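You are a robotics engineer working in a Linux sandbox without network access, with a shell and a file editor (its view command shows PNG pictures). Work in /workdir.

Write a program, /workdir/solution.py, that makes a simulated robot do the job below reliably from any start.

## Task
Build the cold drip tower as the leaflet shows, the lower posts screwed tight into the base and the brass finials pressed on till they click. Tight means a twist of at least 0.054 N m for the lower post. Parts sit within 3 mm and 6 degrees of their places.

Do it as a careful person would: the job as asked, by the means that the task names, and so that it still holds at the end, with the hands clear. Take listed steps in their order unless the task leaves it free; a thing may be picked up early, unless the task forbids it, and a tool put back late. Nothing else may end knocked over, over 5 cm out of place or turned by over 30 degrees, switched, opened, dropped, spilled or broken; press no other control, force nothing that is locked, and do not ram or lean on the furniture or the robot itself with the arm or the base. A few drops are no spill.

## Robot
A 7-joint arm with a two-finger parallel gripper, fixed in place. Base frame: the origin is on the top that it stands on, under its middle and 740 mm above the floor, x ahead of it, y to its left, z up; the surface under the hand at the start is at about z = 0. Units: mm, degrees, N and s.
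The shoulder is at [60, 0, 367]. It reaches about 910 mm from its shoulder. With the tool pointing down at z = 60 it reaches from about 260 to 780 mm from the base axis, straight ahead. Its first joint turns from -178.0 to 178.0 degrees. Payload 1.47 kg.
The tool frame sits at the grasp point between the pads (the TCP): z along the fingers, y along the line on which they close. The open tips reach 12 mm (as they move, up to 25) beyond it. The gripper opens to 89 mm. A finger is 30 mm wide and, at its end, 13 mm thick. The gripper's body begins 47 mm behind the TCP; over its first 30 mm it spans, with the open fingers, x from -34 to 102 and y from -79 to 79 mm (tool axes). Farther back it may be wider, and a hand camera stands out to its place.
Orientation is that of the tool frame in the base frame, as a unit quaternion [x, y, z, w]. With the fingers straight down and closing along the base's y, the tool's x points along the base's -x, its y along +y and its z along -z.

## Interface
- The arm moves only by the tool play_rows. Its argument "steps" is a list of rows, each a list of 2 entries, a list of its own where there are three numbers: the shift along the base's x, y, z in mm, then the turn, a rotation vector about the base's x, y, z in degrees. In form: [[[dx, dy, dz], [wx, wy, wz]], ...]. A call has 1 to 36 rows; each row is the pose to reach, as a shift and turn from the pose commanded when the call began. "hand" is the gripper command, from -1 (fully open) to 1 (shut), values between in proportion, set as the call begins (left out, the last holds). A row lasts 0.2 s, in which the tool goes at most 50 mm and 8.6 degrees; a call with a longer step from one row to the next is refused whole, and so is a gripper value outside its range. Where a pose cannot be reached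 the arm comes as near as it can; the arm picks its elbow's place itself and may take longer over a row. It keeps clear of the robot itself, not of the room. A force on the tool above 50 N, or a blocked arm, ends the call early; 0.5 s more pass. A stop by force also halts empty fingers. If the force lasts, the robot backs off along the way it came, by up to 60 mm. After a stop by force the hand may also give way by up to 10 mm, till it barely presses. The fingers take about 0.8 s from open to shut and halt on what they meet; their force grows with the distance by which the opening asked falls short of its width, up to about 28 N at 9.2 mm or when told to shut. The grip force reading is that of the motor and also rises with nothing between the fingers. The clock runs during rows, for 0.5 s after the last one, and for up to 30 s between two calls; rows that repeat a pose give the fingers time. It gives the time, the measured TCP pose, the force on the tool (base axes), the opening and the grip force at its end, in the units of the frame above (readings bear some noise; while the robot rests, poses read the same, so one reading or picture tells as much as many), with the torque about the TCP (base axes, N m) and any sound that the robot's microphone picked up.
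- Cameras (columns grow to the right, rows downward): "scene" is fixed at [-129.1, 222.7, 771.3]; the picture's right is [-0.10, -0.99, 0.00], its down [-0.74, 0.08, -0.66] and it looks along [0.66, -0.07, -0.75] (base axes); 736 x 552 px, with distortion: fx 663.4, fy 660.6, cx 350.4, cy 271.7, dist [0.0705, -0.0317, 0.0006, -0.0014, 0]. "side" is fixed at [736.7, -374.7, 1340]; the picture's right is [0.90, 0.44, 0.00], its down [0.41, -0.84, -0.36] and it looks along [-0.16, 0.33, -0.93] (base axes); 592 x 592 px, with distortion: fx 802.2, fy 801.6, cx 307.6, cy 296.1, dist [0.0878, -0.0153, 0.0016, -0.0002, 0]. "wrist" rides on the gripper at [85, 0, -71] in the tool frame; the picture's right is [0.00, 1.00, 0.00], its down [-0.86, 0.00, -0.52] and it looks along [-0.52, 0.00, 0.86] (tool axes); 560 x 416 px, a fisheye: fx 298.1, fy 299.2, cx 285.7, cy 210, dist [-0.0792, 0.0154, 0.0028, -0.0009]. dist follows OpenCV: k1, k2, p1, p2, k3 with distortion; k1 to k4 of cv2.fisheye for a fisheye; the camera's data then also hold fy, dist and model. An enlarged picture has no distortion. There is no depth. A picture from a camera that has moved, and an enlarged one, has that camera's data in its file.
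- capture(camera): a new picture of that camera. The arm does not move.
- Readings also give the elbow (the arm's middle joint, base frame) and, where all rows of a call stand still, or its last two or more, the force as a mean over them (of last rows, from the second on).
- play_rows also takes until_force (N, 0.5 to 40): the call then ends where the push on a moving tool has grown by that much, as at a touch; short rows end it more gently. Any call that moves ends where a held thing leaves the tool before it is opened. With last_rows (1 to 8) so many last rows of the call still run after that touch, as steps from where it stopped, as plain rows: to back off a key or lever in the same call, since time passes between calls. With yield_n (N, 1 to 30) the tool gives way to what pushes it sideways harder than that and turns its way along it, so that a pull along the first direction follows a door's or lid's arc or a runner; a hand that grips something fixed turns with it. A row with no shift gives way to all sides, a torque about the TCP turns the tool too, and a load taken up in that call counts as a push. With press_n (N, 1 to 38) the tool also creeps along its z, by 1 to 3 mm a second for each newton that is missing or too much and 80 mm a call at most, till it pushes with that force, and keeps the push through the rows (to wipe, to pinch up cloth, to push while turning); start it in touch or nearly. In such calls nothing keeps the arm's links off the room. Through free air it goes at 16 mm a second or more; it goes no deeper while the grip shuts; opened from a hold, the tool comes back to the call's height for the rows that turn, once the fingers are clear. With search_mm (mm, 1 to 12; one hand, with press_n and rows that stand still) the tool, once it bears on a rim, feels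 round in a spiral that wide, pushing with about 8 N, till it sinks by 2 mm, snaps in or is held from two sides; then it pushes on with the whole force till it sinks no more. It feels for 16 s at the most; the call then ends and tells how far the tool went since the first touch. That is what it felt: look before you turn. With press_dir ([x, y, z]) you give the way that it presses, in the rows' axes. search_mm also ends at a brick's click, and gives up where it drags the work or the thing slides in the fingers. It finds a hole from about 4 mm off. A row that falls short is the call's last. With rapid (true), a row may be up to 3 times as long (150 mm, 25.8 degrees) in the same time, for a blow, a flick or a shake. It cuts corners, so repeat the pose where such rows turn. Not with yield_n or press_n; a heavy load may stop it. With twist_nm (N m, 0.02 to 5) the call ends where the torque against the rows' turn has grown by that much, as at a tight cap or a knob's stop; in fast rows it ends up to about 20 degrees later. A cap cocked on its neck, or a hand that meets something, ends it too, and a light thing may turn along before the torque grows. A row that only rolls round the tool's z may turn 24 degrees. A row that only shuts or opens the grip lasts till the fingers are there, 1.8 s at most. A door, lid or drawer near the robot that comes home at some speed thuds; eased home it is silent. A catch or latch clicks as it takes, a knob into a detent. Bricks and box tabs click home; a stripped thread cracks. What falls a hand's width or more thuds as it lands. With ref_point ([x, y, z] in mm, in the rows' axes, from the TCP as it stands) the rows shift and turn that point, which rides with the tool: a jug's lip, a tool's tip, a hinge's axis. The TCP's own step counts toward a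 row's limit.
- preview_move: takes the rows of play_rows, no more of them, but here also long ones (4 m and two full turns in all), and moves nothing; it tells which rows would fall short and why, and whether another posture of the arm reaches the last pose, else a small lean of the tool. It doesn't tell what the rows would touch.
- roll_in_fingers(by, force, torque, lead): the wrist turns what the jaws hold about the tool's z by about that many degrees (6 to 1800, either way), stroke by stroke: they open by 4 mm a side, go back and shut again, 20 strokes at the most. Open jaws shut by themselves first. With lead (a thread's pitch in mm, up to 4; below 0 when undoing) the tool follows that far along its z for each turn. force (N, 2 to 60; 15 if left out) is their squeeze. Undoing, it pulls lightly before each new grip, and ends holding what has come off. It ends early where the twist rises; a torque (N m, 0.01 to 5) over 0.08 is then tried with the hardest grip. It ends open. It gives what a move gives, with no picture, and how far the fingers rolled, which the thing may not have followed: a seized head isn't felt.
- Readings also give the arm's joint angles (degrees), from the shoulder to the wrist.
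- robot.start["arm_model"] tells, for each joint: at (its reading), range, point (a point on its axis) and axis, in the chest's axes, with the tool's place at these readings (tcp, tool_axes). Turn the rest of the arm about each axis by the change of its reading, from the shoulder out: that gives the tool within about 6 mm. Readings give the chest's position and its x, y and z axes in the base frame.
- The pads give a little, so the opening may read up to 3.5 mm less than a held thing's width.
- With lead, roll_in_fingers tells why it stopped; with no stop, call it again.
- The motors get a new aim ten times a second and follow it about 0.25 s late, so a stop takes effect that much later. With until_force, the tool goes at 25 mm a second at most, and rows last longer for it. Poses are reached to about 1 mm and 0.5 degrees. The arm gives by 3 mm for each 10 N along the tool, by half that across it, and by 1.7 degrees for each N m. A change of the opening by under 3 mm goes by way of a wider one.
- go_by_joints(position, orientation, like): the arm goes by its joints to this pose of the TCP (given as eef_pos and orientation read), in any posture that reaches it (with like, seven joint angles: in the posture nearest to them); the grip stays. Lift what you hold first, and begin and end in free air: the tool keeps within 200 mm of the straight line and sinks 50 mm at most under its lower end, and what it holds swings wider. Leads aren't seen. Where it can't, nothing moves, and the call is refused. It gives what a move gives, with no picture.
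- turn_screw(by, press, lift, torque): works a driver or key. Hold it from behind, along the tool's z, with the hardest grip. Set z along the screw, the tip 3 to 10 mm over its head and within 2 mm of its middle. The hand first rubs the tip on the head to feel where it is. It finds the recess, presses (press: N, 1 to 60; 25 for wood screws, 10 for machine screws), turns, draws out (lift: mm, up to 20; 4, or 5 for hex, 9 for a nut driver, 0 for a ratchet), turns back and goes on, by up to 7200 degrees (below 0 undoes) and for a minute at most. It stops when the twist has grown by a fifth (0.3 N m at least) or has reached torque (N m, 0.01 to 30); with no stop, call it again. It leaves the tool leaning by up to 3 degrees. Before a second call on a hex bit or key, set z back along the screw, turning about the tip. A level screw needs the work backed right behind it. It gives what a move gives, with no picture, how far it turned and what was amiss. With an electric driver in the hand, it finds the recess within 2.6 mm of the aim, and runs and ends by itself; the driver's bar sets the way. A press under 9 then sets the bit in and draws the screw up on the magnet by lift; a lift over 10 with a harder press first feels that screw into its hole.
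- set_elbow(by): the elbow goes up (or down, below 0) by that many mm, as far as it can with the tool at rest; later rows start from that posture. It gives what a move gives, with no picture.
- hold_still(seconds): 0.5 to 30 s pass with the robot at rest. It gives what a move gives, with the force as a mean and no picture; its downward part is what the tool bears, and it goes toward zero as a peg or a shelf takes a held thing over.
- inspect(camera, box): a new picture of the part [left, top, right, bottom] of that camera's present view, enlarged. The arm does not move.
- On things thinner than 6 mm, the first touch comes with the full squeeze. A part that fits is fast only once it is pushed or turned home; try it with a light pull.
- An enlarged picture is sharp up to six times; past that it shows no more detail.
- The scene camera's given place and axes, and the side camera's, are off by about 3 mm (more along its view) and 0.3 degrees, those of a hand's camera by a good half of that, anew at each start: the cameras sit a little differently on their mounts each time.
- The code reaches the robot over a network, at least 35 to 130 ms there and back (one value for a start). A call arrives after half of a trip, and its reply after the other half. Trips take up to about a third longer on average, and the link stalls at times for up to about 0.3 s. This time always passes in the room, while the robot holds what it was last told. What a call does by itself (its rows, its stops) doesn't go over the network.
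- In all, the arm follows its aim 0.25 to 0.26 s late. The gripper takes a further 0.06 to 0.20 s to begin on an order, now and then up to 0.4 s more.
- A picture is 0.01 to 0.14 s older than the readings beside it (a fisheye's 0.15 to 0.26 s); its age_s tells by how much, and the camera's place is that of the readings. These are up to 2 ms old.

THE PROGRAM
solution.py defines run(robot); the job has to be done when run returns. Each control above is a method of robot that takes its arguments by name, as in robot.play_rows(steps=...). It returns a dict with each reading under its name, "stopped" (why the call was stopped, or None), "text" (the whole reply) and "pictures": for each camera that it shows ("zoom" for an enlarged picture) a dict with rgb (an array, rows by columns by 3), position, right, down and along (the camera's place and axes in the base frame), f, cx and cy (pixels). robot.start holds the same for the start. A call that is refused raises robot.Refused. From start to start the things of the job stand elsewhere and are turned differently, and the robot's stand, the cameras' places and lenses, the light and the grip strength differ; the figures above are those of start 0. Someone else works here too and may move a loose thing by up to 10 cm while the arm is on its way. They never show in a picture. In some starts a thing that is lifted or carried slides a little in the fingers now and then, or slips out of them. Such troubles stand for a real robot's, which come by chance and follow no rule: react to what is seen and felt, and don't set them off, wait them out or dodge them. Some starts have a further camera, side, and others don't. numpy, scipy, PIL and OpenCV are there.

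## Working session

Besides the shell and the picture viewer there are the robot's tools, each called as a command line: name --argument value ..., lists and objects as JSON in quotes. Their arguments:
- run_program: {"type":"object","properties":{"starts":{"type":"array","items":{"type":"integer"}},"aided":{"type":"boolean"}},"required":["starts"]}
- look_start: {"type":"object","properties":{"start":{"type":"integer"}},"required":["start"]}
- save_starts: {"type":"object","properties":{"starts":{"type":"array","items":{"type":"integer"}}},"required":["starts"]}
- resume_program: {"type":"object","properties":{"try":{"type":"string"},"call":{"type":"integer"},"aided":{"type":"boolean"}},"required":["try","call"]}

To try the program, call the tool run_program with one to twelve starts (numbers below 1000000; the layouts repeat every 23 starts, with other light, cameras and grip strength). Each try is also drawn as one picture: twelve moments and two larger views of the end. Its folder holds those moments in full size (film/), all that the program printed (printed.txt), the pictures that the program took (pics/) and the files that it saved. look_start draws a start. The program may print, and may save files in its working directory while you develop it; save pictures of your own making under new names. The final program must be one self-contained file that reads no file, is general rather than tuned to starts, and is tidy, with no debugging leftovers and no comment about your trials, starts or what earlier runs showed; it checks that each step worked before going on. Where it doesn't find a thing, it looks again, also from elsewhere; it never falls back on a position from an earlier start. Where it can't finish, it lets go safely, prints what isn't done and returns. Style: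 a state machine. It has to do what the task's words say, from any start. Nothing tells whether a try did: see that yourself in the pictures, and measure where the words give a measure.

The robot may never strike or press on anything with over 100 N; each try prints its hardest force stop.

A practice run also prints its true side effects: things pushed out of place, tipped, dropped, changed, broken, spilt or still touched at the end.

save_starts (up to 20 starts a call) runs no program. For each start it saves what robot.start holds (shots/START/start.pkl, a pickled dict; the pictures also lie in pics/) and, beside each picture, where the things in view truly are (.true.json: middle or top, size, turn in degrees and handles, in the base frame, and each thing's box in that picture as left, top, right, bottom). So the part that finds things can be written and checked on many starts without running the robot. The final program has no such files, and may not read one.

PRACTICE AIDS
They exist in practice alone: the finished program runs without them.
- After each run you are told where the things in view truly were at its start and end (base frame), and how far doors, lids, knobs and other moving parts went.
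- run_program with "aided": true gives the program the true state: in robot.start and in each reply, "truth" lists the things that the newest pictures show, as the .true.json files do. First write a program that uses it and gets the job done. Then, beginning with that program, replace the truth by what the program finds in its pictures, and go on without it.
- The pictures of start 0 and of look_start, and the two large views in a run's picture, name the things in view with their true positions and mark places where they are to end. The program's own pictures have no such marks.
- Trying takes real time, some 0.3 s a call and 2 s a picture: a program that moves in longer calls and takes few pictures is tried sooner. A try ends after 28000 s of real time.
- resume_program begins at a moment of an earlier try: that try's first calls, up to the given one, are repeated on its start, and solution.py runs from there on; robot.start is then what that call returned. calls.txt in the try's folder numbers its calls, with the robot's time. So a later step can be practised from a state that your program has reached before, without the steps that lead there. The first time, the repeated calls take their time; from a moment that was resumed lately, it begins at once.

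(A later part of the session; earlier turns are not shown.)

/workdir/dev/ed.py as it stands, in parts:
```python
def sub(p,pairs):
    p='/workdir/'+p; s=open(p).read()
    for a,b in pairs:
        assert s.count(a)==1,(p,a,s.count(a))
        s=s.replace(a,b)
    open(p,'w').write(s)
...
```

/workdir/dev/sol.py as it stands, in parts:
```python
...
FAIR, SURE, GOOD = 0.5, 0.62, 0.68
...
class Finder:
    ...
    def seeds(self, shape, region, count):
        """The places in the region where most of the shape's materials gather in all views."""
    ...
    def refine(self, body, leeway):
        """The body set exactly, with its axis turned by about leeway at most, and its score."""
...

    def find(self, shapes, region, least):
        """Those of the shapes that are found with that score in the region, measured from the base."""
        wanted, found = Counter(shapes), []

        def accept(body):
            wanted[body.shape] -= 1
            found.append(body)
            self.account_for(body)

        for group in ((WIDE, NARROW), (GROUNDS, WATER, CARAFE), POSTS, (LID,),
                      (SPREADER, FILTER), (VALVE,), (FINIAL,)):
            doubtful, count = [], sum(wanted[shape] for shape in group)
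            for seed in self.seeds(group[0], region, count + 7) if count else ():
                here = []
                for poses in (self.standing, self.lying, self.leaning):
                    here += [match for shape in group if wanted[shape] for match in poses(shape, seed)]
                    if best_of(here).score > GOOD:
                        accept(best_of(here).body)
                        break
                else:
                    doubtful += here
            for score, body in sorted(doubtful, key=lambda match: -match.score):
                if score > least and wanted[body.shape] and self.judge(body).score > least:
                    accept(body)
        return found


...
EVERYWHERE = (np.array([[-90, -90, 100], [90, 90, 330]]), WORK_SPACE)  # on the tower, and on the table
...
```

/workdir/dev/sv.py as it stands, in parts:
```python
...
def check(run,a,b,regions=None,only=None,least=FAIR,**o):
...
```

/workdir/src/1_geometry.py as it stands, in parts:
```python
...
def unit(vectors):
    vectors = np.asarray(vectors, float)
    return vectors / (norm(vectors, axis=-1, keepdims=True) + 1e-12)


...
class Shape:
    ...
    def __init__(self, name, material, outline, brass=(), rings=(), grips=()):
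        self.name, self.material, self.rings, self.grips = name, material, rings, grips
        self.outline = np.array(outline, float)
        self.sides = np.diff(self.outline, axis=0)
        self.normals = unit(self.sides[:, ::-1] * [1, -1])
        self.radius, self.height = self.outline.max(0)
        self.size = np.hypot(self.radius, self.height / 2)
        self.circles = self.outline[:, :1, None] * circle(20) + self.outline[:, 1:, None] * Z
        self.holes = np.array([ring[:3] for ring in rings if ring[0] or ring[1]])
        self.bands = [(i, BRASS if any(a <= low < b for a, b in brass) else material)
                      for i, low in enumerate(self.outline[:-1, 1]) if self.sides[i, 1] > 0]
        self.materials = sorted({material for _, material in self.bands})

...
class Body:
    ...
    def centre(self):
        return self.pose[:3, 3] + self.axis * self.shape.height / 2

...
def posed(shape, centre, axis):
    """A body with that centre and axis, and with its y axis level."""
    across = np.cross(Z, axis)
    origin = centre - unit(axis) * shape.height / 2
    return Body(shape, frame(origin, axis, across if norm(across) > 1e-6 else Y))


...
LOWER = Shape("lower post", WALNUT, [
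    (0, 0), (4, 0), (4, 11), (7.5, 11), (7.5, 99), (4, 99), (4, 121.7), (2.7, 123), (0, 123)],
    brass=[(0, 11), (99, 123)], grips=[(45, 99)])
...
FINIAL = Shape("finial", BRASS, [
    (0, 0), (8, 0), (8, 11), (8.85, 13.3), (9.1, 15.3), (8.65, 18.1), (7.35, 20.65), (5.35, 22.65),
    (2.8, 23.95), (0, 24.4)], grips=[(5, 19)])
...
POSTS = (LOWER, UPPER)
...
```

```bash
cd /workdir; sed -n 1,290p src/4_machine.py
```

```text
# ------------------------------------------------------------------------------------------------
# The job
# ------------------------------------------------------------------------------------------------

# Where the hand's camera goes and what it looks at, from the foot of the base.
BASE_VIEWS = [((-120, 0, 290), (0, 0, 20)), ((60, -130, 260), (0, 0, 20)), ((40, 140, 280), (0, 0, 20))]
SURVEY_VIEWS = [((-140, -30, 390), (-240, 30, 0)), ((-200, 230, 390), (-250, 180, 0)),
                ((0, 230, 390), (0, 180, 0)), ((180, 210, 390), (250, 180, 0)),
                ((200, -30, 390), (260, 20, 0)), ((30, -50, 390), (0, 40, 0))]
EVERYWHERE = (np.array([[-90, -90, 100], [90, 90, 330]]), WORK_SPACE)  # on the tower, and on the table
SEAT_SEARCH = [transform(turn(Z, 137.5 * k), 0.45 * np.sqrt(max(0, k - 1)) * X) for k in range(30)]
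SETBACKS_PER_STEP = 10
THREAD_LEAD = 1.25


class Setback(Exception):
    """Something did not go as planned."""


class Refusal(Setback):
    """The robot would not do as it was asked."""


def eased(pose_at, step, swing):
    """Runs of poses from pose_at(0) to pose_at(1) that start and end gently, within a row's limits."""
    shares = np.linspace(0, 1, 41)
    poses = [pose_at(share) for share in shares]
    moves = norm(np.reshape([twist(a, b) for a, b in zip(poses, poses[1:])], (-1, 2, 3)), axis=2)
    effort = np.r_[0, np.cumsum(np.max(moves / [step, swing], 1) + 1e-6)]
    runs = int(effort[-1] / 23) + 1
    time = np.linspace(0, 1, int(1.5 * effort[-1] / runs) + 3)[1:]
    return [[pose_at(share) for share in
             np.interp((run + time ** 2 * (3 - 2 * time)) * effort[-1] / runs, effort, shares)]
            for run in range(runs)]


class Arm:
    """The robot's controls in terms of poses."""

    def __init__(self, robot):
        self.robot, self.lens, self.width, self.clicked = robot, Lens(), None, False
        self.read(robot.start)
        self.aim = self.tool
        self.fisheye = robot.start["pictures"]["wrist"]
        self.camera = inv(self.tool) @ View(self.fisheye, self.lens).given

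    @property
    def stance(self):
        return Stance(0, self.aim, self.posture)

    def read(self, reply):
        self.tool = shift(reply["eef_pos"])
        self.tool[:3, :3] = Rotation.from_quat(reply["orientation"]).as_matrix()
        self.posture, self.opening = np.array(reply["joint angles"]), reply["opening"]
        self.stopped, self.text = reply.get("stopped"), reply.get("text", "")
        self.clicked |= bool(re.search("heard:.*(snap|click)", self.text))

    def call(self, control, **arguments):
        try:
            reply = getattr(self.robot, control)(**arguments)
        except self.robot.Refused as refusal:
            raise Refusal(f"{control} was refused: {refusal}") from None
        if "eef_pos" in reply:
            self.read(reply)
        return reply

    def holds(self):
        return self.width is not None and self.opening > 2.5

    def moved(self, goal, may_touch=False):
        """Checks how the last call ended, and tells whether that was at a touch."""
        self.aim = self.tool if self.stopped else goal
        if self.width is not None and abs(self.opening - self.width) > 4:
            self.width = self.opening
            raise Setback("the part slid in the fingers" if self.holds() else "the part left the fingers")
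        if self.stopped and not (may_touch and "as much as was asked" in self.stopped):
            raise Setback(self.stopped)
        return bool(self.stopped)

    def play(self, poses, **options):
        steps = [twist(self.aim, pose).reshape(2, 3).tolist() for pose in poses]
        self.call("play_rows", steps=steps, **options)
        return self.moved(poses[-1], "until_force" in options)

    def line(self, goal, step=25):
        start, change = self.aim, twist(self.aim, goal)
        for poses in eased(lambda share: twisted(start, share * change), step, 6):
            self.play(poses)

    def feel(self, goal, force, step=2.5):
        """Goes slowly to the goal, or till it meets that force. Tells whether it did."""
        change = twist(self.aim, goal)
        count = min(36, 1 + int(norm(change[:3]) / step))
        return self.play([twisted(self.aim, change * (i + 1) / count) for i in range(count)], until_force=force)

    def swing(self, posture):
        goal = link_poses(posture)[-1]
        self.call("go_by_joints", position=goal[:3, 3].tolist(), like=posture.tolist(),
                  orientation=Rotation.from_matrix(goal[:3, :3]).as_quat().tolist())
        self.moved(goal)

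    def open(self, opening):
        self.width = None
        self.play([self.aim] * 2, hand=float(np.clip(1 - 2 * opening / FULL_OPENING, -1, 1)))

    def shut(self, width):
        """Shuts the fingers, and tells whether they met something of that width."""
        self.play([self.aim] * 4, hand=1)
        self.width = self.opening if abs(self.opening - width + 1) < 4 else None
        return self.holds()

    def roll(self, degrees, torque):
        """Screws the post between the fingers, and tells whether the twist rose to the torque."""
        self.width = None
        self.call("roll_in_fingers", by=degrees, torque=torque, force=15, lead=THREAD_LEAD * np.sign(degrees))
        self.aim = self.tool
        if "hold nothing" in self.text:
            raise Setback("the post is not between the fingers")
        return "rose to the torque" in self.text

    def look(self, target, radius):
        """A sharp view, from the hand's camera, of what lies within the radius of the target."""
        self.call("hold_still", seconds=0.8)
        lens, (height, width) = self.fisheye, self.fisheye["rgb"].shape[:2]
        local = transform(inv(self.tool @ self.camera), target)
        angle = np.radians(angle_between(local, Z))
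        angle *= 1 + np.dot(lens["dist"], angle ** np.array([2, 4, 6, 8]))
        half = np.clip(lens["f"] * np.arctan(radius / norm(local)), 36, height / 2 - 1)
        middle = np.clip(lens["f"] * angle * unit(local[:2]) + [lens["cx"], lens["cy"]],
                         half, [width - half, height - half])
        reply = self.call("inspect", camera="wrist", box=[int(edge) for edge in (*middle - half, *middle + half)])
        return View(reply["pictures"]["zoom"], self.lens, self.tool, self.opening)

    def overview(self):
        height, width = self.robot.start["pictures"]["scene"]["rgb"].shape[:2]
        return View(self.call("inspect", camera="scene", box=[0, 0, width, height])["pictures"]["zoom"], Lens())


class Builder:
    """The state machine. Each state is a method that returns the next, or None at the end."""

    def __init__(self, robot):
        self.arm, self.scene = Arm(robot), None
        self.index, self.setbacks = None, Counter()  # the leaflet's step, and each step's setbacks
        self.body = self.plan = self.hold = None  # the part at hand, and its pose in the tool frame
        self.places = self.place = None  # where that part may go, and where it is going
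        self.aside, self.shifted = False, []  # whether it only goes aside, and what has gone aside
        self.last_seen = None  # where to look first for a part that has gone astray

    def run(self):
        state = self.find_board
        while state:
            try:
                state = state()
            except Setback as setback:
                print(f"Setback in {state.__name__}: {setback}")
                self.setbacks[self.index] += 1
                state = self.recover if self.setbacks[self.index] <= SETBACKS_PER_STEP + 1 else self.give_up

    # Helpers

    @property
    def step(self):
        return STEPS[self.index]

    def obstacles(self):
        return self.scene.obstacles(self.body if self.arm.holds() else None)

    def balls(self):
        """Balls that fill the hand and what it holds, in the tool frame."""
        hand = hand_balls(self.arm.opening)
        return np.r_[hand, carried(self.hold, self.body.shape.skin)] if self.arm.holds() else hand

    def route_to(self, stance):
        return stance and plan_route(self.arm.posture, stance, self.balls(), self.obstacles(), self.arm.holds())

    def go(self, route, opening=None):
        """Takes the arm along the route, with what it holds, and there sets the fingers' opening."""
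        if not route:
            raise Setback("there is no clear way")
        for waypoint, by_rows in route:
            try:
                if by_rows:
                    self.arm.line(waypoint.tool, 30)
                else:
                    self.arm.swing(waypoint.posture)
            except Refusal:
                self.scene.shunned.append(Body(Block((0, 0, 0)), link_poses(waypoint.posture)[5]))
                raise
        if opening and abs(opening - self.arm.opening) > 3:
            self.arm.open(opening)

    def views_from(self, sights, radius, upright=False):
        """Views along those of the sights, each an eye and a target, that the hand can get to."""
        arm, views = self.arm, []
        for eye, target in sights:
            stances = plan_view(eye, target, arm.camera, self.obstacles(), arm.posture, upright)
            route = first(self.route_to(stance) for stance in stances)
            if route:
                self.go(route, FULL_OPENING)
                views.append(arm.look(target, radius))
        if len(views) < 2:
            raise Setback("the camera cannot be taken to where it should look from")
        return views

    def views_of(self, layout, radius, upright=False):
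        raised = np.array([0.35 * self.scene.tower_height() * Z, 0 * Z])
        return self.views_from([transform(self.scene.base.pose, pair + raised) for pair in layout], radius, upright)

    def views_round(self, target, radius, height, spread, count=3):
        """Views of the target from all round; after each setback they are taken from other sides."""
        about = self.scene.base.pose @ turn(Z, 37 * max(0, self.setbacks[self.index] - 1))
        eyes = target + height * Z - spread * circle(count) @ about[:3, :3].T
        return self.views_from([(eye, target) for eye in eyes], radius)

    def table_views(self):
        return self.views_of(SURVEY_VIEWS, 225)

    def tower_views(self):
        top = self.scene.tower_height()
        middle = transform(self.scene.base.pose, top / 2 * Z)
        return self.views_round(middle, 110 + top / 3, 200 + top / 6, 250, 4)

    def check_tower(self, views):
        """Tells whether the views show the tower whole. A step whose part is found elsewhere is taken back."""
        scene, further = self.scene, []
        for index, body in sorted(scene.placed.items(), reverse=True):
            if scene.lies_open(index) and not is_seated(Body(body.shape, body.pose), views, scene.obstacles(body)):
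                further = further or self.table_views()
                finder = Finder(views + further, scene, scene.inlays + scene.parts(body))
                found = first(finder.find([body.shape], region, SURE) for region in EVERYWHERE)
                if found and not scene.in_seat(found[0], index):
                    del scene.placed[index]
                    scene.loose += found
        return not further

    def withdraw(self):
        """Takes the open fingers off the part."""
        arm = self.arm
        way = retreat(arm.stance, arm.opening, self.scene.obstacles(), -NEAR)
        arm.line(way[0].tool if way else shift(30 * unit(Z - arm.aim[:3, 2])) @ arm.aim, 12)
        arm.line(way[1].tool if way else shift(40 * Z) @ arm.aim, 35)

    def see_hold(self):
        """Looks how the part lies in the fingers now, and tells whether it is seen there."""
        arm, shape = self.arm, self.body.shape
        expected = arm.tool @ self.hold
        view = arm.look(Body(shape, expected).centre, 1.1 * shape.size + 10)
        score, body = find_held(shape, expected, arm.tool, view, [self.scene.base, *self.scene.placed.values()])
        if score > CLOSE_SCORE[shape.material]:
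            self.hold = inv(arm.tool) @ body.pose
        return score > CLOSE_SCORE[shape.material]

    def see_part(self):
        """Looks whether the part still is where it was seen, and sets its pose afresh."""
        body, scene = self.body, self.scene
        view = self.arm.look(body.centre, 1.15 * body.shape.size + 10)
        if not still_there(body, view, scene.obstacles(body), 1 - 0.3 * ramp(len(scene.tried), 2, 5)):
            scene.doubt(body)
            raise Setback(f"the {body.shape.name} is not where it was seen")

    def put_stance(self):
        return best_put(self.body, self.hold, self.arm.opening, self.places, self.obstacles(), self.arm.posture, -0.5)

    def height_over_place(self):
        return (self.arm.tool @ self.hold)[2, 3] - self.place[2, 3]

    def settle(self, body):
        """Notes that the part at hand now stands there on its own."""
        self.scene.loose.remove(self.body)
        self.scene.loose.append(body)
        self.body, self.last_seen = body, body.centre

    def let_go(self, body):
        self.arm.open(self.arm.opening + 9)
        self.settle(body)
        self.withdraw()

    def lower_anywhere(self):
        """Lowers what the hand holds till it bears on something, and lets go."""
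        while self.arm.aim[2, 3] > 0 and not self.arm.feel(shift(-100 * Z) @ self.arm.aim, 3):
            pass
        self.let_go(Body(self.body.shape, self.arm.tool @ self.hold))

    # States

    def find_board(self):
        """Finds the board in the scene camera, and failing that from other places as well."""
        arm, views = self.arm, []
        for bearing in (None, -15, -55, 25):
```

```bash
cd /workdir; sed -n 291,570p src/4_machine.py; cat dev/harness.py dev/h_drop.py
```

```text
            if bearing is not None:
                arm.line(shift(max(0, 330 - arm.aim[2, 3]) * Z) @ arm.aim)
                lookout = turn(Z, bearing) @ shift([400, 0, 330]) @ turn(Y, 160) @ turn(Z, 180)
                arm.swing(stances_for(lookout, STAND, arm.posture)[0].posture)
                views.append(arm.look(transform(lookout, 350 * Z - 70 * X), 270))
            views.append(arm.overview())
            score, base = find_board(views)
            if score > 0.45:
                self.scene = Scene(base)
                return self.survey
        raise Setback("the board is not to be seen")

    def survey(self):
        """Measures the base, learns how the hand's camera sits, and finds all that is on the table."""
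        scene, lens = self.scene, self.arm.lens
        close, wide = self.views_of(BASE_VIEWS, 110, upright=True), self.table_views()
        lens.board_colour = board_colour(wide, scene.base)
        base = measure_base(scene, close, wide)
        if base is None:
            raise Setback("the base is not where it seemed to be")
        leaflet = find_leaflet(wide, base)
        self.scene = Scene(base, leaflet, find_cloth(wide, base, leaflet))
        self.scene.take_stock(wide + close, [WORK_SPACE], FAIR)
        return self.choose

    def choose(self):
        """Picks the leaflet's next step, a part for it, and a way to bring that to its seat."""
        scene, arm = self.scene, self.arm
        self.index = next((i for i in range(len(STEPS)) if i not in scene.placed), None)
        if self.index is None:
            return self.review
        shape, self.aside = self.step.shape, False
        bodies = [body for body in scene.loose if body.shape is shape]
        if not bodies:
            raise Setback(f"no {shape.name} has been found")
        seated = [body for body in bodies if scene.in_seat(body, self.index)]
        if seated and shape not in (LOWER, FINIAL):
            self.body = seated[0]
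            return self.verify
        self.places = turned_places(shape, scene.seat(self.index) @ shift(self.step.short * Z))
        plans = [plan_transfer(body, self.places, scene, arm.posture, exact=True) for body in seated or bodies]
        self.plan = cheapest(filter(None, plans))
        return self.approach if self.plan else self.make_way

    def make_way(self):
        """Sets the part down so that it can be gripped better, or else moves a neighbour aside."""
        scene, self.aside = self.scene, True
        self.setbacks[self.index] += 1
        part = next(body for body in scene.loose if body.shape is self.step.shape)
        options = [(part, False)] if part.shape in STEADY else []
        options += [(part, True)] if part.axis[2] < 0.8 else []
        seat = scene.seat(self.index)[:3, 3]
        others = [body for body in scene.loose if body is not part and body not in self.shifted]
        for body in sorted(others, key=lambda b: min(norm(b.centre - part.centre), norm(b.centre - seat)))[:3]:
            options.append((body, body.shape not in STEADY))
        for body, lying in options if self.setbacks[self.index] <= SETBACKS_PER_STEP else ():
            self.places = spare_places(body, scene, lying)
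            self.plan = plan_transfer(body, self.places, scene, self.arm.posture, exact=False)
            if self.plan:
                return self.approach
        self.last_seen = part.centre
        raise Setback(f"the {part.shape.name} cannot be gripped")

    def approach(self):
        """Goes to just short of the part, and looks whether it still is where it was seen."""
        plan, body = self.plan, self.plan.body
        self.body, self.last_seen = body, body.centre
        self.scene.tried.append(body.pose @ inv(plan.hold))
        if self.arm.opening > plan.grip.opening:
            self.arm.open(plan.grip.opening)
        self.go(self.route_to(plan.hover), plan.grip.opening)
        self.see_part()
        self.arm.line(shift(plan.back) @ body.pose @ inv(plan.hold), 35)
        self.see_part()
        return self.grasp

    def grasp(self):
        arm, body, plan = self.arm, self.body, self.plan
        tool = body.pose @ inv(plan.hold)
        if arm.feel(tool, 5, 5):
            if norm(arm.tool[:3, 3] - tool[:3, 3]) > 3:
                raise Setback(f"the fingers met something on their way to the {body.shape.name}")
            arm.line(shift(0.8 * unit(plan.back)) @ arm.aim)
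        if not arm.shut(plan.grip.width):
            arm.open(plan.grip.opening)
            raise Setback(f"the fingers missed the {body.shape.name}")
        landing = transform(inv(arm.tool), tool[:3, 3])
        self.hold, arm.clicked = shift(landing * [1, 0, 1]) @ plan.hold, False
        if not self.aside and self.scene.in_seat(body, self.index):
            self.place = self.scene.seat(self.index)
            return self.screw if body.shape is LOWER else self.press
        return self.lift

    def lift(self):
        """Takes the part out of where it lies, away from the table's edge, and up over the other parts."""
        arm, body, base = self.arm, self.body, self.scene.base
        balls, obstacles = self.balls(), self.obstacles()
        at_edge = base.local(arm.aim[:3, 3])[1] < TABLE[0, 1] + 80 and arm.aim[2, 3] < 100
        low = at_edge and way_out(arm.stance, balls, obstacles, [Z], 18, -1)
        inward = (base.pose @ turn(Z, np.array([0, 25, -25, 50, -50])))[:, :3, 1] + 0.2 * Z
        inland = low and way_out(low, balls, obstacles, inward, 90, 3)
        if inland:
            arm.line(low.tool, 10)
            arm.line(inland.tool, 20)
        else:
            directions = [Z, body.axis * np.sign(body.axis[2]), *leaning_axes(Z, 30, 8), *leaning_axes(Z, 75, 8)]
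            lifted = way_out(arm.stance, balls, obstacles, directions, 40, -NEAR)
            arm.line(lifted.tool if lifted else shift(40 * Z) @ arm.aim, 10)
        lowest = carried(arm.aim, balls)[:, 2].min()
        raised = lowest < 90 and way_out(arm.stance, balls, obstacles, [Z], 105 - lowest, 3)
        if raised:
            arm.line(raised.tool)
        return self.carry

    def carry(self):
        """Brings the part to just over its place, and there looks how it lies in the fingers."""
        arm, height = self.arm, 35 if self.aside else self.step.entry - self.step.short + 22
        for _ in range(3):
            put = self.put_stance()
            if not put:
                break
            self.place = put.tool @ self.hold
            self.go(self.route_to(stance_after(put, shift(height * Z) @ put.tool, self.obstacles())))
            if not self.see_hold() and not self.aside:
                raise Setback(f"the {self.body.shape.name} is not seen in the fingers")
            tool = self.place @ inv(self.hold)
            room = clearance(carried(tool, hand_balls(arm.opening + 4)), self.obstacles()) > -1
            if room and np.abs(twist(put.tool, tool)).max() < 8:
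                return self.set_down if self.aside else self.seat
        raise Setback(f"the {self.body.shape.name} cannot be brought to its place as it is held")

    def seat(self):
        """Lowers the part into its seat; where it lands on the rim, tries again all round."""
        arm, step = self.arm, self.step
        beyond, arm.clicked = 0 if step.shape is FILTER else 3.5, False
        for attempt, offset in enumerate(SEAT_SEARCH):
            goal = shift(offset) @ self.place @ inv(self.hold)
            arm.line(shift((step.entry - step.short + 4) * Z) @ goal, 10)
            arm.feel(shift(-beyond * Z) @ goal, 4)
            if attempt % 8 == 0 and self.height_over_place() > 3 and not arm.clicked:
                self.see_hold()
            if self.height_over_place() < (6 if step.shape is FINIAL else 3):
                return {LOWER: self.screw, FINIAL: self.press}.get(step.shape, self.release)
        raise Setback(f"the {step.shape.name} does not go into its seat")

    def press(self):
        """Presses the finial on till it clicks. One that does not give at all has clicked before."""
        arm = self.arm
        for force in (8, 14, 20):
            if not arm.clicked:
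                arm.feel(shift(-(5 + force / 3) * Z) @ arm.aim, force, 1.5)
        if not arm.clicked and self.height_over_place() > 1.5:
            raise Setback("the finial does not click")
        return self.release

    def screw(self):
        """Screws the lower post in till it is tight, holding it from straight above."""
        arm, scene = self.arm, self.scene
        post = Body(LOWER, self.place)
        if angle_between(self.hold[:3, 2], -Z) > 2 or norm(transform(self.hold, 90 * Z)[:2]) > 1.5:
            self.let_go(post)
            self.go(self.route_to(plan_screwing(post, scene.obstacles(), arm.posture)), 28)
            if arm.feel(shift(-60 * Z) @ arm.aim, 5, 5):
                raise Setback("the fingers met something on their way to the post")
        else:
            self.settle(post)
        if not any(arm.roll(1500, 0.08) for _ in range(3)) or not any(arm.roll(90, 0.11) for _ in range(2)):
            raise Setback("the post does not come tight")
        post.pose = scene.seat(self.index)
        self.withdraw()
        return self.verify

    def release(self):
        self.let_go(Body(self.step.shape, self.place @ shift(-self.step.short * Z)))
        return self.verify

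    def verify(self):
        """Looks whether the part sits in its seat: from here, and in doubt from all round."""
        body, scene = self.body, self.scene
        views = [self.arm.look(body.centre, 1.15 * body.shape.size + 10)]
        if not is_seated(body, views, scene.obstacles(body)):
            views = self.views_round(body.centre, body.shape.size + 25, 220, 170)
            if not is_seated(body, views, scene.obstacles(body)):
                scene.doubt(body)
                raise Setback(f"the {body.shape.name} does not sit in its seat")
        scene.loose.remove(body)
        scene.placed[self.index], scene.shunned, scene.tried = body, [], []
        return self.choose

    def set_down(self):
        """Sets the part down out of the way and lets go of it."""
        arm = self.arm
        goal = self.place @ inv(self.hold)
        arm.line(shift(30 * Z) @ goal, 10)
        arm.feel(shift(-6 * Z) @ goal, 2)
        self.let_go(Body(self.body.shape, arm.tool @ self.hold))
        self.shifted.append(self.body)
        return self.search

    def search(self):
        """Looks round where a part was last seen, and then wherever else a missing one may be."""
        scene, views, round_tower = self.scene, [], []
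        if self.setbacks[self.index] > SETBACKS_PER_STEP:
            return self.give_up
        spot = None if self.last_seen is None else scene.base.local(self.last_seen) * [1, 1, 0]
        if spot is not None and norm(spot) < 130:
            round_tower = self.tower_views()
            scene.take_stock(round_tower, EVERYWHERE, SURE)
        elif spot is not None:
            height = max(290, scene.tower_height() + 320 - norm(spot))
            views = self.views_round(transform(scene.base.pose, spot + 20 * Z), 150, height, 120)
            scene.take_stock(views, [np.clip(spot + [[-140, -140, -99], [140, 140, 199]], *WORK_SPACE)], SURE)
        if scene.missing():
            views += self.table_views()
            scene.take_stock(views, [WORK_SPACE], SURE)
        if scene.missing() and not round_tower:
            round_tower = self.tower_views()
            scene.take_stock(round_tower, EVERYWHERE, SURE)
        if self.index is not None and self.step.shape in scene.missing():
            fallen_in = Body(self.step.shape, scene.seat(self.index))
            scene.loose += [fallen_in] * is_seated(fallen_in, round_tower, scene.obstacles())
        if scene.missing():
            scene.take_stock(views + round_tower, EVERYWHERE, FAIR, gate=0.12)
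        if round_tower:
            self.check_tower(round_tower)
        self.last_seen, scene.doubted = None, [body for body in scene.doubted if body.shape in scene.missing()]
        return self.choose

    def recover(self):
        """After a setback: frees the hand without harm, then looks at the table afresh."""
        arm, scene = self.arm, self.scene
        if scene is None or scene.unseen:
            return self.find_board
        if arm.holds():
            self.see_hold()
            self.aside, shape = True, self.body.shape
            spare = [spare_places(self.body, scene, lying) for lying in (False, True) if lying or shape in STEADY]
            for self.places in [*spare[:-1], turned_places(shape, self.body.pose), spare[-1]]:
                if self.put_stance():
                    return self.lift
            self.lower_anywhere()
        elif arm.width is not None:
            self.last_seen = arm.tool[:3, 3]
            scene.doubt(self.body)
            arm.open(8)
        if clearance(carried(arm.aim, hand_balls(arm.opening)), scene.obstacles()) < 25:
            self.withdraw()
        return self.search

    def review(self):
        """Looks at the finished tower from all round, and goes back for any part that has come off."""
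        if not self.check_tower(self.tower_views()):
            self.last_seen = None
            raise Setback("a part of the tower is not seen in its seat")
        return self.finish

    def finish(self):
        print("The tower is built.")

    def give_up(self):
        """Lets go safely and tells what is left."""
        try:
            if self.arm.holds():
                self.lower_anywhere()
        except Setback as setback:
            print(f"The hand could not be cleared: {setback}")
        placed = self.scene.placed if self.scene else {}
        left = [step.shape.name for i, step in enumerate(STEPS) if i not in placed]
        print("Not done:", ", ".join(left) or "the last look at the finished tower")


def run(robot):
    Builder(robot).run()


# ---- development harness ----
import pickle as _pk, time as _tm, traceback as _tb, os as _os
cv2.setNumThreads(1)
_LOG = None
def log(*a):
    print(*a, file=_LOG, flush=True)
class _Proxy:
    def __init__(s, robot):
        s.r, s.start, s.Refused, s.n, s.tag, s.t, s.truth = robot, robot.start, robot.Refused, 0, '', 0, None
        s.last = robot.start
    def __getattr__(s, name):
        def f(**k):
            try: r = getattr(s.r, name)(**k)
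            except s.Refused as e:
                log('   REFUSED', name, e, np.round(s.last['joint angles']), {a: np.round(b) for a, b in k.items() if a in ('position', 'like')}); raise
            s.n += 1; r0 = r
            if 'eef_pos' in r: s.last = r
            else: r = dict(s.last, **r)
            s.t = r['time_s']
            extra = [l for l in r['text'].split('\n') if l.strip() and not l.startswith(('time_s', 'eef_pos', 'orient', 'ft_force', 'torque', 'opening', 'gripper_f', 'joint', 'elbow', 'chest', 'stops so', 'mean force'))]
            kk = {a: (len(b) if a == 'steps' else b) for a, b in k.items() if a not in ('position', 'orientation', 'like', 'camera')}
            if name != 'hold_still':
                log('  ', s.n, '%.0f' % r['time_s'], name, kk, r['eef_pos'], 'o', r['opening'], 'F', r['ft_force'], 'q', np.round(r['joint angles']).astype(int).tolist(), ' ; '.join(extra)[:200] if name != 'inspect' else '')
            if name == 'inspect':
                p = dict(r['pictures']['zoom']); p['rgb'] = cv2.imencode('.png', p['rgb'])[1]
                _pk.dump(dict(pic=p, state={a: r[a] for a in ('eef_pos', 'orientation', 'opening', 'joint angles')}, truth=r.get('truth')), open('%03d_%s.pkl' % (s.n, s.tag), 'wb'))
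            return r0
        return f
def _spy(name):
    fn = globals()[name]
    def f(*a, **k):
        t = _tm.process_time(); first = a[0]; before = first.pose if isinstance(first, Body) else a[1]
        r = fn(*a, **k)
        if name == 'find_held':
            b = r.body; log('   @', name, b.shape.name, '%.2f' % r.score, twist(inv(a[2]) @ before, inv(a[2]) @ b.pose).round(1), '%.1fs' % (_tm.process_time() - t))
            _pk.dump((b.shape.name, before, b.pose, _P.n), open('%03d_held.dat' % _P.n, 'wb'))
        else:
            V = a[1] if isinstance(a[1], list) else [a[1]]
            log('   @', name, first.shape.name, r, '%.2f' % edge_score(first, V, a[2]), twist(before, first.pose).round(1), first.centre.round(1))
            _pk.dump((first.shape.name, before, first.pose, _P.n, [(b.shape.name, b.pose) for b in a[2] if isinstance(b.shape, Shape) and b.shape.name != 'holder']), open('%03d_%s.dat' % (_P.n, name), 'wb'))
        return r
    globals()[name] = f
def _dump(b):
    sc = b.scene
    return dict(base=sc.base.pose, leaflet=sc.leaflet.pose, cloth=[(c.shape.rounding, c.pose) for c in sc.cloth], loose=[(x.shape.name, x.pose) for x in sc.loose],
                placed={i: x.pose for i, x in sc.placed.items()}, mount=b.arm.lens.mount, colour=b.arm.lens.board_colour, posture=b.arm.posture, camera=b.arm.camera, index=b.index)
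class Stop(Exception): pass
def run(robot):
    global _LOG, _P
    _LOG = open('log.txt', 'w'); np.set_printoptions(precision=2, suppress=True, linewidth=200); t0 = _tm.time()
    _P = _Proxy(robot)
    for n in ('still_there', 'find_held', 'is_seated'): _spy(n)
    def wrap(name):
        fn = getattr(Builder, name)
        def f(self):
            _P.tag = name; c = _tm.process_time()
            log(name, self.index, self.index is not None and self.step.shape.name, 'real %.0f' % (_tm.time() - t0))
            if name in ('choose', 'review'): _pk.dump(_dump(self), open('%03d_scene.dat' % _P.n, 'wb'))
            if name == STOP_AT or _P.t > MAX_T: print('dev stop'); raise Stop
            try: r = fn(self)
            except Setback as e:
                log('SETBACK', name, e); raise
            if name in ('survey', 'search'): log('   @ found', [(x.shape.name, x.centre.round().tolist(), round(angle_between(x.axis, Z))) for x in self.scene.loose], 'missing', [x.name for x in self.scene.missing()], 'mount', twist(np.eye(4), self.arm.lens.mount), 'base', twist(np.eye(4), self.scene.base.pose))
            if name in ('choose', 'make_way') and r.__name__ == 'approach': p = self.plan; log('   @ plan', p.body.shape.name, p.body.centre.round(), 'T%.0f' % angle_between(p.body.axis, Z), 'lean', p.grip.lean, 'hold', p.hold[:3, 3].round(), 'cost %.1f' % p.cost, 'cpu %.1f' % (_tm.process_time() - c))
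            return r
        f.__name__ = name; setattr(Builder, name, f)
    src = open(__file__).read() if '__file__' in globals() and _os.path.exists(__file__) else ''
    for n in STATES: wrap(n)
    try: HOOK(_P)
    except Stop: pass
    except Exception: log(_tb.format_exc()); print(_tb.format_exc()[-200:])
    print('sim %.0f real %.0f cpu %.0f' % (_P.t, _tm.time() - t0, _tm.process_time()))
STATES = 'find_board survey choose make_way approach grasp lift carry seat press screw release verify set_down search recover review finish give_up'.split()
STOP_AT = None; MAX_T = 2000; SETBACKS_PER_STEP = 5
def HOOK(robot): Builder(robot).run()
# ---- test hook: lets go of some parts in mid-carry, to practise the recovery ----
import random as _rd
MAX_T = 3200; SETBACKS_PER_STEP = 6
DROPS = {31: [4, 12, 16], 32: [5, 8, 15], 34: [6, 11, 17], 35: [3, 7, 13]}
def HOOK(robot):
    start = int(_os.getcwd().split('start')[-1]); rnd = _rd.Random(start)
    which = DROPS.get(start)
    todo = {i: (rnd.uniform(25, 60) if rnd.random() < 0.35 else rnd.uniform(60, 420)) for i in range(18) if (rnd.random() < 0.3 if which is None else i in which)}
    log('   @ drops', {i: round(d) for i, d in todo.items()})
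    b = Builder(robot); real = Arm.play
    def play(self, poses, **o):
        if self.holds() and _P.tag in ('lift', 'carry') and not b.aside and b.index in todo and not o:
            at = self.aim
            for k, p in enumerate(poses):
                todo[b.index] -= norm(p[:3, 3] - at[:3, 3]); at = p
                if todo[b.index] < 0:
                    del todo[b.index]; real(self, poses[:k + 1]); log('   @ FORCED DROP', b.body.shape.name, Body(b.body.shape, self.tool @ b.hold).centre.round())
                    rest = (poses[k + 1:k + 4] or [p] * 2)
                    self.call('play_rows', steps=[twist(self.aim, q).reshape(2, 3).tolist() for q in rest], hand=float(np.clip(1 - 2 * (self.opening + 12) / FULL_OPENING, -1, 1)))
                    self.aim = rest[-1]
                    return real(self, [self.aim] * 3, hand=1)
        return real(self, poses, **o)
    Arm.play = play
    b.run()
```

```bash
cd /workdir; cat dev/sv.py dev/data.py dev/build.sh dev/sum.sh; ls runs/030_start31 | grep -E "^(1[3-5]|28|29|30|31)" | tr '\n' ' '
```

```text
"""python dev/sv.py RUN first last [region]: Finder afresh on saved pictures, against the truth"""
import sys; sys.path.insert(0,'/workdir/dev')
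from data import *
INV={v.name:k for k,v in NAMES.items()}
def check(run,a,b,regions=None,only=None,least=FAIR,**o):
    r='/workdir/runs/'+run; F=[f for f in sorted(glob.glob(r+'/*.pkl'),key=num) if a<=num(f)<=b]
    S=sorted(glob.glob(r+'/*scene.dat'),key=num); S0=[f for f in S if num(f)<=a] or S[:1]
    sc,lens,_=scene_of(S0[-1]); D=[rd(f) for f in F]; D=[d for d in D if d['pic']['position'][2]<700]; V=[viewof(d,lens) for d in D]; T={}
    for x in D:
        for t in x['truth'] or []: T[(t['name'],round(t['centre'][0]/9),round(t['centre'][1]/9))]=t
    T=list(T.values()); t0=time.process_time()
    keep=[x for x in sc.loose if only and x.shape.name not in only]
    fd=Finder(V,sc,sc.inlays+list(sc.placed.values())+keep,**o)
    want=list((Counter(s.shape for s in STEPS)-Counter(x.shape for x in keep+list(sc.placed.values()))).elements())
    found=[]
    for reg in regions or [WORK_SPACE]:
        found+=fd.find(list((Counter(want)-Counter(x.shape for x in found)).elements()),reg,least)
    out=[]
    for x in found:
        t=min([t for t in T if t['name']==INV[x.shape.name]],key=lambda t:norm(t['centre']-x.centre),default=None)
        e=norm(t['centre']-x.centre) if t else 99; dt=abs(angle_between(x.axis,Z)-t['tilt']) if t else 99
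        if e>2 or dt>3 or only: out.append('%s %s T%.0f err %.1f dT %.0f'%(x.shape.name,x.centre.round(),angle_between(x.axis,Z),e,dt))
    print(run,a,b,len(V),'views; missing',[s.name for s in (Counter(want)-Counter(x.shape for x in found)).elements()],out,'cpu %.0f'%(time.process_time()-t0),flush=True)
    return sc,V,T,fd,found
if __name__=='__main__':
    for run in sys.argv[1:]:
        F=sorted(glob.glob('/workdir/runs/'+run+'/*_survey.pkl'),key=num)[:9]; check(run,num(F[0]),num(F[-1]))
import sys,glob,pickle,time; sys.path.insert(0,'/workdir/dev')
from sol import *
from geo import load,tile,start
np.set_printoptions(precision=2,suppress=True,linewidth=170)
NAMES={'upper post':UPPER,'lower post':LOWER,'wide holed shelf':WIDE,'narrow holed shelf':NARROW,'small glass carafe':CARAFE,'grounds glass':GROUNDS,'ceramic filter':FILTER,'drip spreader':SPREADER,'brass drip valve':VALVE,'water glass':WATER,'walnut tower lid':LID,'brass finial':FINIAL,'drip tower base':BASE}
def toolof(st):
    T=shift(st['eef_pos']); T[:3,:3]=Rotation.from_quat(st['orientation']).as_matrix(); return T
def viewof(d,lens): return View(d['pic'],lens,toolof(d['state']),d['state']['opening'])
OLD={int(r.split('start')[1]):r for r in glob.glob('/workdir/runs/009*')+glob.glob('/workdir/runs/010*')}
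def old(s):
    D=[load(f'{OLD[s]}/sv{i}.pkl') for i in range(6)]; T={}
    for d in D:
        for t in d['truth']: T[(t['name'],round(t['centre'][0]/9),round(t['centre'][1]/9))]=t
    T=list(T.values()); a=[t for t in T if t['name']=='wide holed shelf'][0]['yaw']
    lens=Lens(); V=[viewof(d,lens) for d in D]; B=turn(Z,a)@shift([540,21,12])
    P=transform(B,lattice(np.arange(-370,380,10),np.arange(-90,215,10),[0])[:,:,0])
    lens.board_colour=np.median(np.concatenate([v.at(v.image,P)[v.at(v.free,P)>.99] for v in V]),0)
    return V,B,T
def colour(m): return np.clip(m@np.array([[0,200,255],[30,30,180],[200,200,0],[255,255,255.]]),0,255).astype(np.uint8)
def draw(v,bodies,k=1,col=(0,0,255)):
    im=cv2.resize(np.clip(v.image[...,::-1],0,255).astype(np.uint8),None,fx=k,fy=k,interpolation=cv2.INTER_CUBIC).copy()
    for b in bodies:
        if v.shows(b)==0: continue
        P,_=b.shape.contour(b.local(v.eye),4*v.pixel_size(b.centre)/k)
        for u in (v.project(transform(b.pose,P))[0]+.5)*k-.5:
            if np.all(np.abs(u)<5000): cv2.circle(im,(int(round(u[0]*16)),int(round(u[1]*16))),10,col,-1,cv2.LINE_AA,4)
    return im
def rd(f):
    d=pickle.load(open(f,'rb'))
    if d['pic']['rgb'].ndim<3: d['pic']['rgb']=cv2.imdecode(d['pic']['rgb'],cv2.IMREAD_COLOR)
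    return d
BYNAME={s.name:s for s in NAMES.values()}
def rundir(s,n=None):
    c=[r for r in sorted(glob.glob(f'/workdir/runs/*_start{s}')) if len(glob.glob(r+'/*_survey.pkl'))>=9 and (n is None or int(r.split('/')[-1][:3])==n)]
    return c[-1]
def scene_of(f):
    d=pickle.load(open(f,'rb')); lens=Lens(); lens.mount=d['mount']; lens.board_colour=d['colour']
    leaf=d['leaflet']@shift(-np.array([0,30,(LEAFLET_HEIGHT-5)/2]))
    sc=Scene(Body(BASE,d['base']),leaf,[Body(Block((0,0,0),r),p) for r,p in d['cloth']])
    sc.loose=[Body(BYNAME[n],p) for n,p in d['loose']]; sc.placed={i:Body(STEPS[i].shape,p) for i,p in d['placed'].items()}
    return sc,lens,d
def survey(s,n=None):
    r=rundir(s,n); sc,lens,d=scene_of(sorted(glob.glob(r+'/*scene.dat'))[0]); sc.loose=[]
    D=[rd(f) for f in sorted(glob.glob(r+'/*_survey.pkl'))[:9]]; V=[viewof(x,lens) for x in D]
    T={}
    for x in D:
        for t in x['truth'] or []: T[(t['name'],round(t['centre'][0]/9),round(t['centre'][1]/9))]=t
    return sc,V[:3],V[3:],list(T.values()),d
def redo(s,n=None):
    """survey with base, leaflet measured afresh by the present code"""
    import os
    sc,C,W,T,d=survey(s,n); lens=C[0].lens; f=f'/workdir/tmp/cache{s}_{rundir(s,n).split("/")[-1][:3]}.pkl'
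    if not os.path.exists(f):
        lens.mount=np.eye(4); a=round(twist(np.eye(4),sc.base.pose)[5]/45)*45
        b=measure_base(Scene(Body(BASE,turn(Z,a)@shift([545,18,12]))),C,W); lens.board_colour=board_colour(W,b); L=find_leaflet(W,b); K=find_cloth(W,b,L)
        pickle.dump((b.pose,L,[(c.shape.rounding,c.pose) for c in K],lens.mount,lens.board_colour),open(f,'wb'))
    B,L,K,lens.mount,lens.board_colour=pickle.load(open(f,'rb'))
    return Scene(Body(BASE,B),L,[Body(Block((0,0,0),r),p) for r,p in K]),C,W,T,d
def wire(im,v,b,k=1,col=(0,255,0)):
    S=lattice([-1,1],[-1,1],[-1,1]).reshape(-1,3); P=transform(b.pose,S*b.shape.half)
    for i in range(8):
        for j in range(i):
            if np.abs(S[i]-S[j]).sum()==2:
                u,z=v.project(np.linspace(P[i],P[j],150))
                for q in u[z>30]*k:
                    if np.all(np.abs(q)<3000): cv2.circle(im,(int(q[0]),int(q[1])),1,col,-1)
    return im
num=lambda f:int(f.split('/')[-1].split('_')[0])
def scene_at(r,n):
    return scene_of([f for f in sorted(glob.glob(r+'/*scene.dat'),key=num) if num(f)<=n][-1])
def view_at(r,n,lens):
    d=rd(glob.glob(r+'/%03d_*.pkl'%n)[0]); return viewof(d,lens),d
cd /workdir; cat src/[1-4]_*.py > dev/sol.py; cat dev/sol.py dev/harness.py $1 > solution.py
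# sh dev/sum.sh RUN [shape]: one line for each decision
grep -E "^(Set|SET|make_way|screw|search|give_up|review|Traceback)|@ (plan|FORCED|drops|found)|slid|heard|roll_in" runs/$1/log.txt | python3 -c "
import sys,re
sh=sys.argv[1] if len(sys.argv)>1 else None
for l in sys.stdin:
    l=re.sub(r' real \d+| cpu [\d.]+','',l.strip())
    if '@ found' in l:
        F=re.findall(r\"\('([^']*)', \[([^]]*)\], (\d+)\)\",l); l='found '+'; '.join('%s %s T%s'%(n,c.replace('.0','').replace(' ',''),t) for n,c,t in F if (sh and sh in n) or int(t)>3)+' '+re.search(r'missing \[[^]]*\]',l).group(0)
    elif 'roll_in' in l: l=re.sub(r\"roll_in_fingers \{'by': (-?\d+)[^}]*\}\",r'roll\1',re.sub(r' q \[[^]]*\]','',l))
    elif 'heard' in l: l=' '.join(l.split()[:1])+' '+re.search(r'heard[^;]*',l).group(0)
    print(l[:230])
" $2
132_search.pkl 135_search.pkl 138_search.pkl 141_is_seated.dat 141_search.pkl 144_search.pkl 148_search.pkl 151_search.pkl 154_search.pkl 157_search.pkl 282_search.pkl 285_is_seated.dat 285_scene.dat 285_search.pkl 288_search.pkl 291_search.pkl 294_search.pkl 297_search.pkl 300_search.pkl 303_search.pkl 306_search.pkl 309_search.pkl 312_search.pkl 315_is_seated.dat 315_scene.dat 315_search.pkl 
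```

```bash
cd /workdir; cat dev/mock.py; cat dev/show.py dev/pics.py dev/ed.py; nproc; uptime
```

```text
"""kinematic mock: python dev/mock.py [-v] starts"""
import sys; sys.path.insert(0,'/workdir/dev')
from data import *
import sol
VERB='-v' in sys.argv
class Fake:
    class Refused(Exception): pass
    def __init__(s,st):
        s.q=np.array(st['joint angles'],float); s.T=link_poses(s.q)[-1]; s.o=88.9; s.t=0; s.calls=0; s.pics=0; s.swings=0; s.worst={}
        s.start=dict(st); s.start.update(s.reply())
    def reply(s,stopped=None,text=''):
        return {'eef_pos':s.T[:3,3],'orientation':Rotation.from_matrix(s.T[:3,:3]).as_quat(),'joint angles':s.q,'opening':s.o,'stopped':stopped,'text':text,'ft_force':[0,0,0],'torque':[0,0,0]}
    def check(s,Q,kind):
        b=s.b; tools=link_poses(Q)[-1]; held=b.arm.holds()
        obs=b.scene.obstacles(b.body if held or s.state in('grasp','screw','release','set_down') else None)
        g={'arm':clearance(arm_balls(Q),obs).min(),'hand':clearance(carried(tools,hand_balls(s.o)),obs).min()}
        if held and b.hold is not None and s.state=='carry': g['part']=clearance(carried(tools@b.hold,b.body.shape.skin),obs).min()
        for k,v in g.items():
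            if v<{'arm':8,'hand':.5,'part':2}[k]: print('    ! %s gap %.1f in %s %s'%(k,v,s.state,kind))
        if not in_range(Q).all(): print('    ! joint range in',s.state,Q[~in_range(Q)][0].round())
    def play_rows(s,steps,hand=None,until_force=None,**k):
        s.calls+=1; assert len(steps)<=36; S=np.array(steps); d=np.diff(np.r_[np.zeros((1,2,3)),S],axis=0)
        assert norm(d[:,0],axis=1).max()<=50 and norm(d[:,1],axis=1).max()<=8.6,(norm(d,axis=2).max(0))
        P=[twisted(s.T,x.ravel()) for x in S]; stopped=None; text=''; b=s.b
        if hand is not None: s.o=b.plan.grip.width if hand==1 else (1-hand)/2*88.9
        if until_force and b.arm.holds() and s.state in('seat','set_down','press'):
            z=b.place[2,3]; keep=[p for p in P if (p@b.hold)[2,3]>=z-.01]
            if len(keep)<len(P): p=P[len(keep)]; P=keep+[shift((z-(p@b.hold)[2,3])*Z)@p]; stopped='the force on the tool changed by as much as was asked'; text='heard: snap'
        Q=[s.q]
        for p in P:
            js=sol.JOINT_STEP; sol.JOINT_STEP=30; f=follow(Q[-1],p); sol.JOINT_STEP=js
            if f is None: Q=None; break
            Q.append(f[-1])
        Q=Q and np.array(Q)
        if Q is None: print('    ! unreachable rows in',s.state); return s.reply('the arm was blocked')
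        s.check(Q,'rows'); s.q,s.T=Q[-1],P[-1]; s.t+=.2*len(P)+.6
        return s.reply(stopped,text)
    def go_by_joints(s,position,orientation,like):
        s.calls+=1; q=np.array(like); s.check(np.linspace(s.q,q,80),'joints'); s.t+=1+np.abs(q-s.q).max()/50
        if s.b.arm.holds(): s.swings+=1; print('    ~ swing with load',s.b.body.shape.name,s.q.round(),q.round(),s.T[:3,3].round(),np.round(position))
        s.q=q; s.T=link_poses(q)[-1]; return s.reply()
    def roll_in_fingers(s,**k): s.o=22.7; s.t+=40; return s.reply(text='rose to the torque')
    def hold_still(s,**k): return s.reply()
def mock(sn,seed=None):
    sc,C,W,T,d=redo(sn); sc.loose=[Body(BYNAME[n],p) for n,p in pickle.load(open(f'/workdir/tmp/w{sn}.pkl','rb'))]
    st=pickle.load(open(f'/workdir/shots/{sn}/start.pkl','rb')); r=Fake(st); r.start=st; b=Builder(r); r.b=b; b.scene=sc
    r.q=np.array(d['posture'],float); r.T=link_poses(r.q)[-1]; b.arm.read(r.reply()); b.arm.aim=r.T
    def look(*a,**k): r.pics+=1; r.t+=1
    b.arm.look=look; sc.take_stock=lambda *a,**k:None
    sol.still_there=lambda *a,**k:True; sol.is_seated=lambda *a,**k:True; sol.find_held=lambda shape,e,*a,**k:Match(1,Body(shape,e))
    state=b.choose; t0=time.process_time(); n=0; line=''
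    while state:
        r.state=state.__name__; t=time.process_time()
        try: nxt=state()
        except Setback as e:
            print('    SETBACK',r.state,b.step.shape.name,e); n+=1; b.setbacks[b.index]+=1; nxt=b.recover if n<4 and '-s' not in sys.argv else None
        if r.state in('choose','make_way') and nxt and nxt.__name__=='approach':
            p=b.plan; msg='%s%s L%d c%.1f'%('ASIDE ' if b.aside else '',p.body.shape.name[:4],p.grip.lean,p.cost); line+=msg+'; '
            if VERB: print(msg,'hold',p.hold[:3,3].round(),'tilt %.0f'%(angle_between(p.hover.tool[:3,2],-Z)),p.hover.posture.round(),'%.1fs'%(time.process_time()-t))
        state=nxt
    mock.b=b
    print(sn,line,'| placed',len(sc.placed),'sim %.0f calls %d pics %d cpu %.0f'%(r.t,r.calls,r.pics,time.process_time()-t0),flush=True)
if __name__=='__main__':
    for a in sys.argv[1:]:
        if a[0]!='-': mock(int(a))
"""python dev/show.py RUN state[,state] [index...]: calls made in these states"""
import sys,re,glob
f=glob.glob(f'/workdir/runs/{sys.argv[1]}')[0]+'/log.txt'; S=sys.argv[2].split(','); I=sys.argv[3:]; on=False
for l in open(f):
    l=l.rstrip()
    if l[:1] not in ' S':
        w=l.split(); on=(w[0] in S or S==['all']) and (not I or w[1] in I)
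        if on: print(re.sub(r' real.*','',l))
    elif on and 'inspect' not in l:
        l=re.sub(r'; the commanded pose[^;]*','',l); l=l.replace('the force on the tool changed by as much as was asked','touch').replace('play_rows ','').replace("'steps': ",'n').replace("'until_force': ",'uf').replace('stopped in row','row').replace("'",'').replace(', ',',')
        l=re.sub(r'(\d\.\d\d)\d+',r'\1',l)
        if '-q' not in I: l=re.sub(r' q \[[^]]*\]','',l)
        print(l.strip()[:230])
"""python dev/pics.py RUN first last [cols] [size]: the zoom pictures of these calls, with fitted contours"""
import sys; sys.path.insert(0,'/workdir/dev')
from data import *
r=glob.glob('/workdir/runs/'+sys.argv[1])[0]; a,b=int(sys.argv[2]),int(sys.argv[3]); S=int(sys.argv[5]) if len(sys.argv)>5 else 400
num=lambda f:int(f.split('/')[-1].split('_')[0])
sc,lens,d=scene_of(sorted(glob.glob(r+'/*scene.dat'),key=num)[0]); ims=[]
for f in sorted(glob.glob(r+'/*.pkl'),key=num):
    k=num(f)
    if a<=k<=b:
        x=rd(f); v=viewof(x,lens); B=[]; im=None
        for g in glob.glob(r+'/%03d_*.dat'%k):
            if 'scene' not in g: t=pickle.load(open(g,'rb')); B.append(Body(BYNAME[t[0]],t[2]))
        im=cv2.resize(draw(v,B),(S,S*v.size[0]//v.size[1])); im=cv2.copyMakeBorder(im[:S],0,max(0,S-im.shape[0]),0,0,cv2.BORDER_CONSTANT)
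        cv2.putText(im,f.split('/')[-1][:-4],(4,16),0,.55,(0,255,255),1); ims.append(im)
tile(ims,int(sys.argv[4]) if len(sys.argv)>4 else 4)
def sub(p,pairs):
    p='/workdir/'+p; s=open(p).read()
    for a,b in pairs:
        assert s.count(a)==1,(p,a,s.count(a))
        s=s.replace(a,b)
    open(p,'w').write(s)
G,V,P,M='src/1_geometry.py','src/2_vision.py','src/3_planning.py','src/4_machine.py'
2
 19:28:07 up  2:51,  0 users,  load average: 0.58, 1.36, 1.25
```

```bash
cd /workdir; python - <<'E'
import sys; sys.path.insert(0,'dev')
from ed import *
sub(G,[("""        self.name, self.material, self.rings, self.grips = name, material, rings, grips
""","""        self.name, self.material, self.brass, self.rings, self.grips = name, material, brass, rings, grips
""")])
sub(V,[('''    def find(self, shapes, region, least):''','''    def bridging(self, post, region):
        """The post's poses between any two spots of brass that are as far apart as its ends."""
        low, high = np.mean(post.brass, 1)
        pairs = [(a, b) for a, b in itertools.permutations(self.seeds(FINIAL, region, 14), 2)
                 if abs(norm(b - a) - high + low) < 14]
        return [self.refine(posed(post, (a + b + (post.height - low - high) * unit(b - a)) / 2, b - a), 4)
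                for a, b in pairs]

    def find(self, shapes, region, least):'''),
('''                else:
                    doubtful += here
''','''                else:
                    doubtful += here
            doubtful += [match for shape in group if shape in POSTS and wanted[shape]
                         for match in self.bridging(shape, region)]
''')])
E
sh dev/build.sh; cat > tmp/t.py <<'E'
import sys; sys.path.insert(0,'/workdir/dev')
from sv import *
for a,b in ((132,141),(288,297)):
    sc,V,T,fd,found=check('030_start31',a,b,EVERYWHERE,only=['lower post'],least=SURE)
    for reg in EVERYWHERE:
        print([s.round() for s in fd.seeds(FINIAL,reg,14)])
        print([(round(m.score,2),m.body and m.body.centre.round()) for m in fd.bridging(LOWER,reg)])
print([ (t['centre'],t['tilt']) for t in T if t['name']=='lower post'])
E
OMP_NUM_THREADS=1 python tmp/t.py
```

```text
030_start31 132 141 4 views; missing ['lower post'] [] cpu 19
[array([ 397., -381.,  127.])]
[]
[]
[]
030_start31 288 297 4 views; missing ['lower post'] [] cpu 25
[]
[]
[array([ 471., -491.,   41.])]
[]
[([341.0, -352.0, 83.0], 0), ([403.0, -399.0, 84.0], 25)]
```

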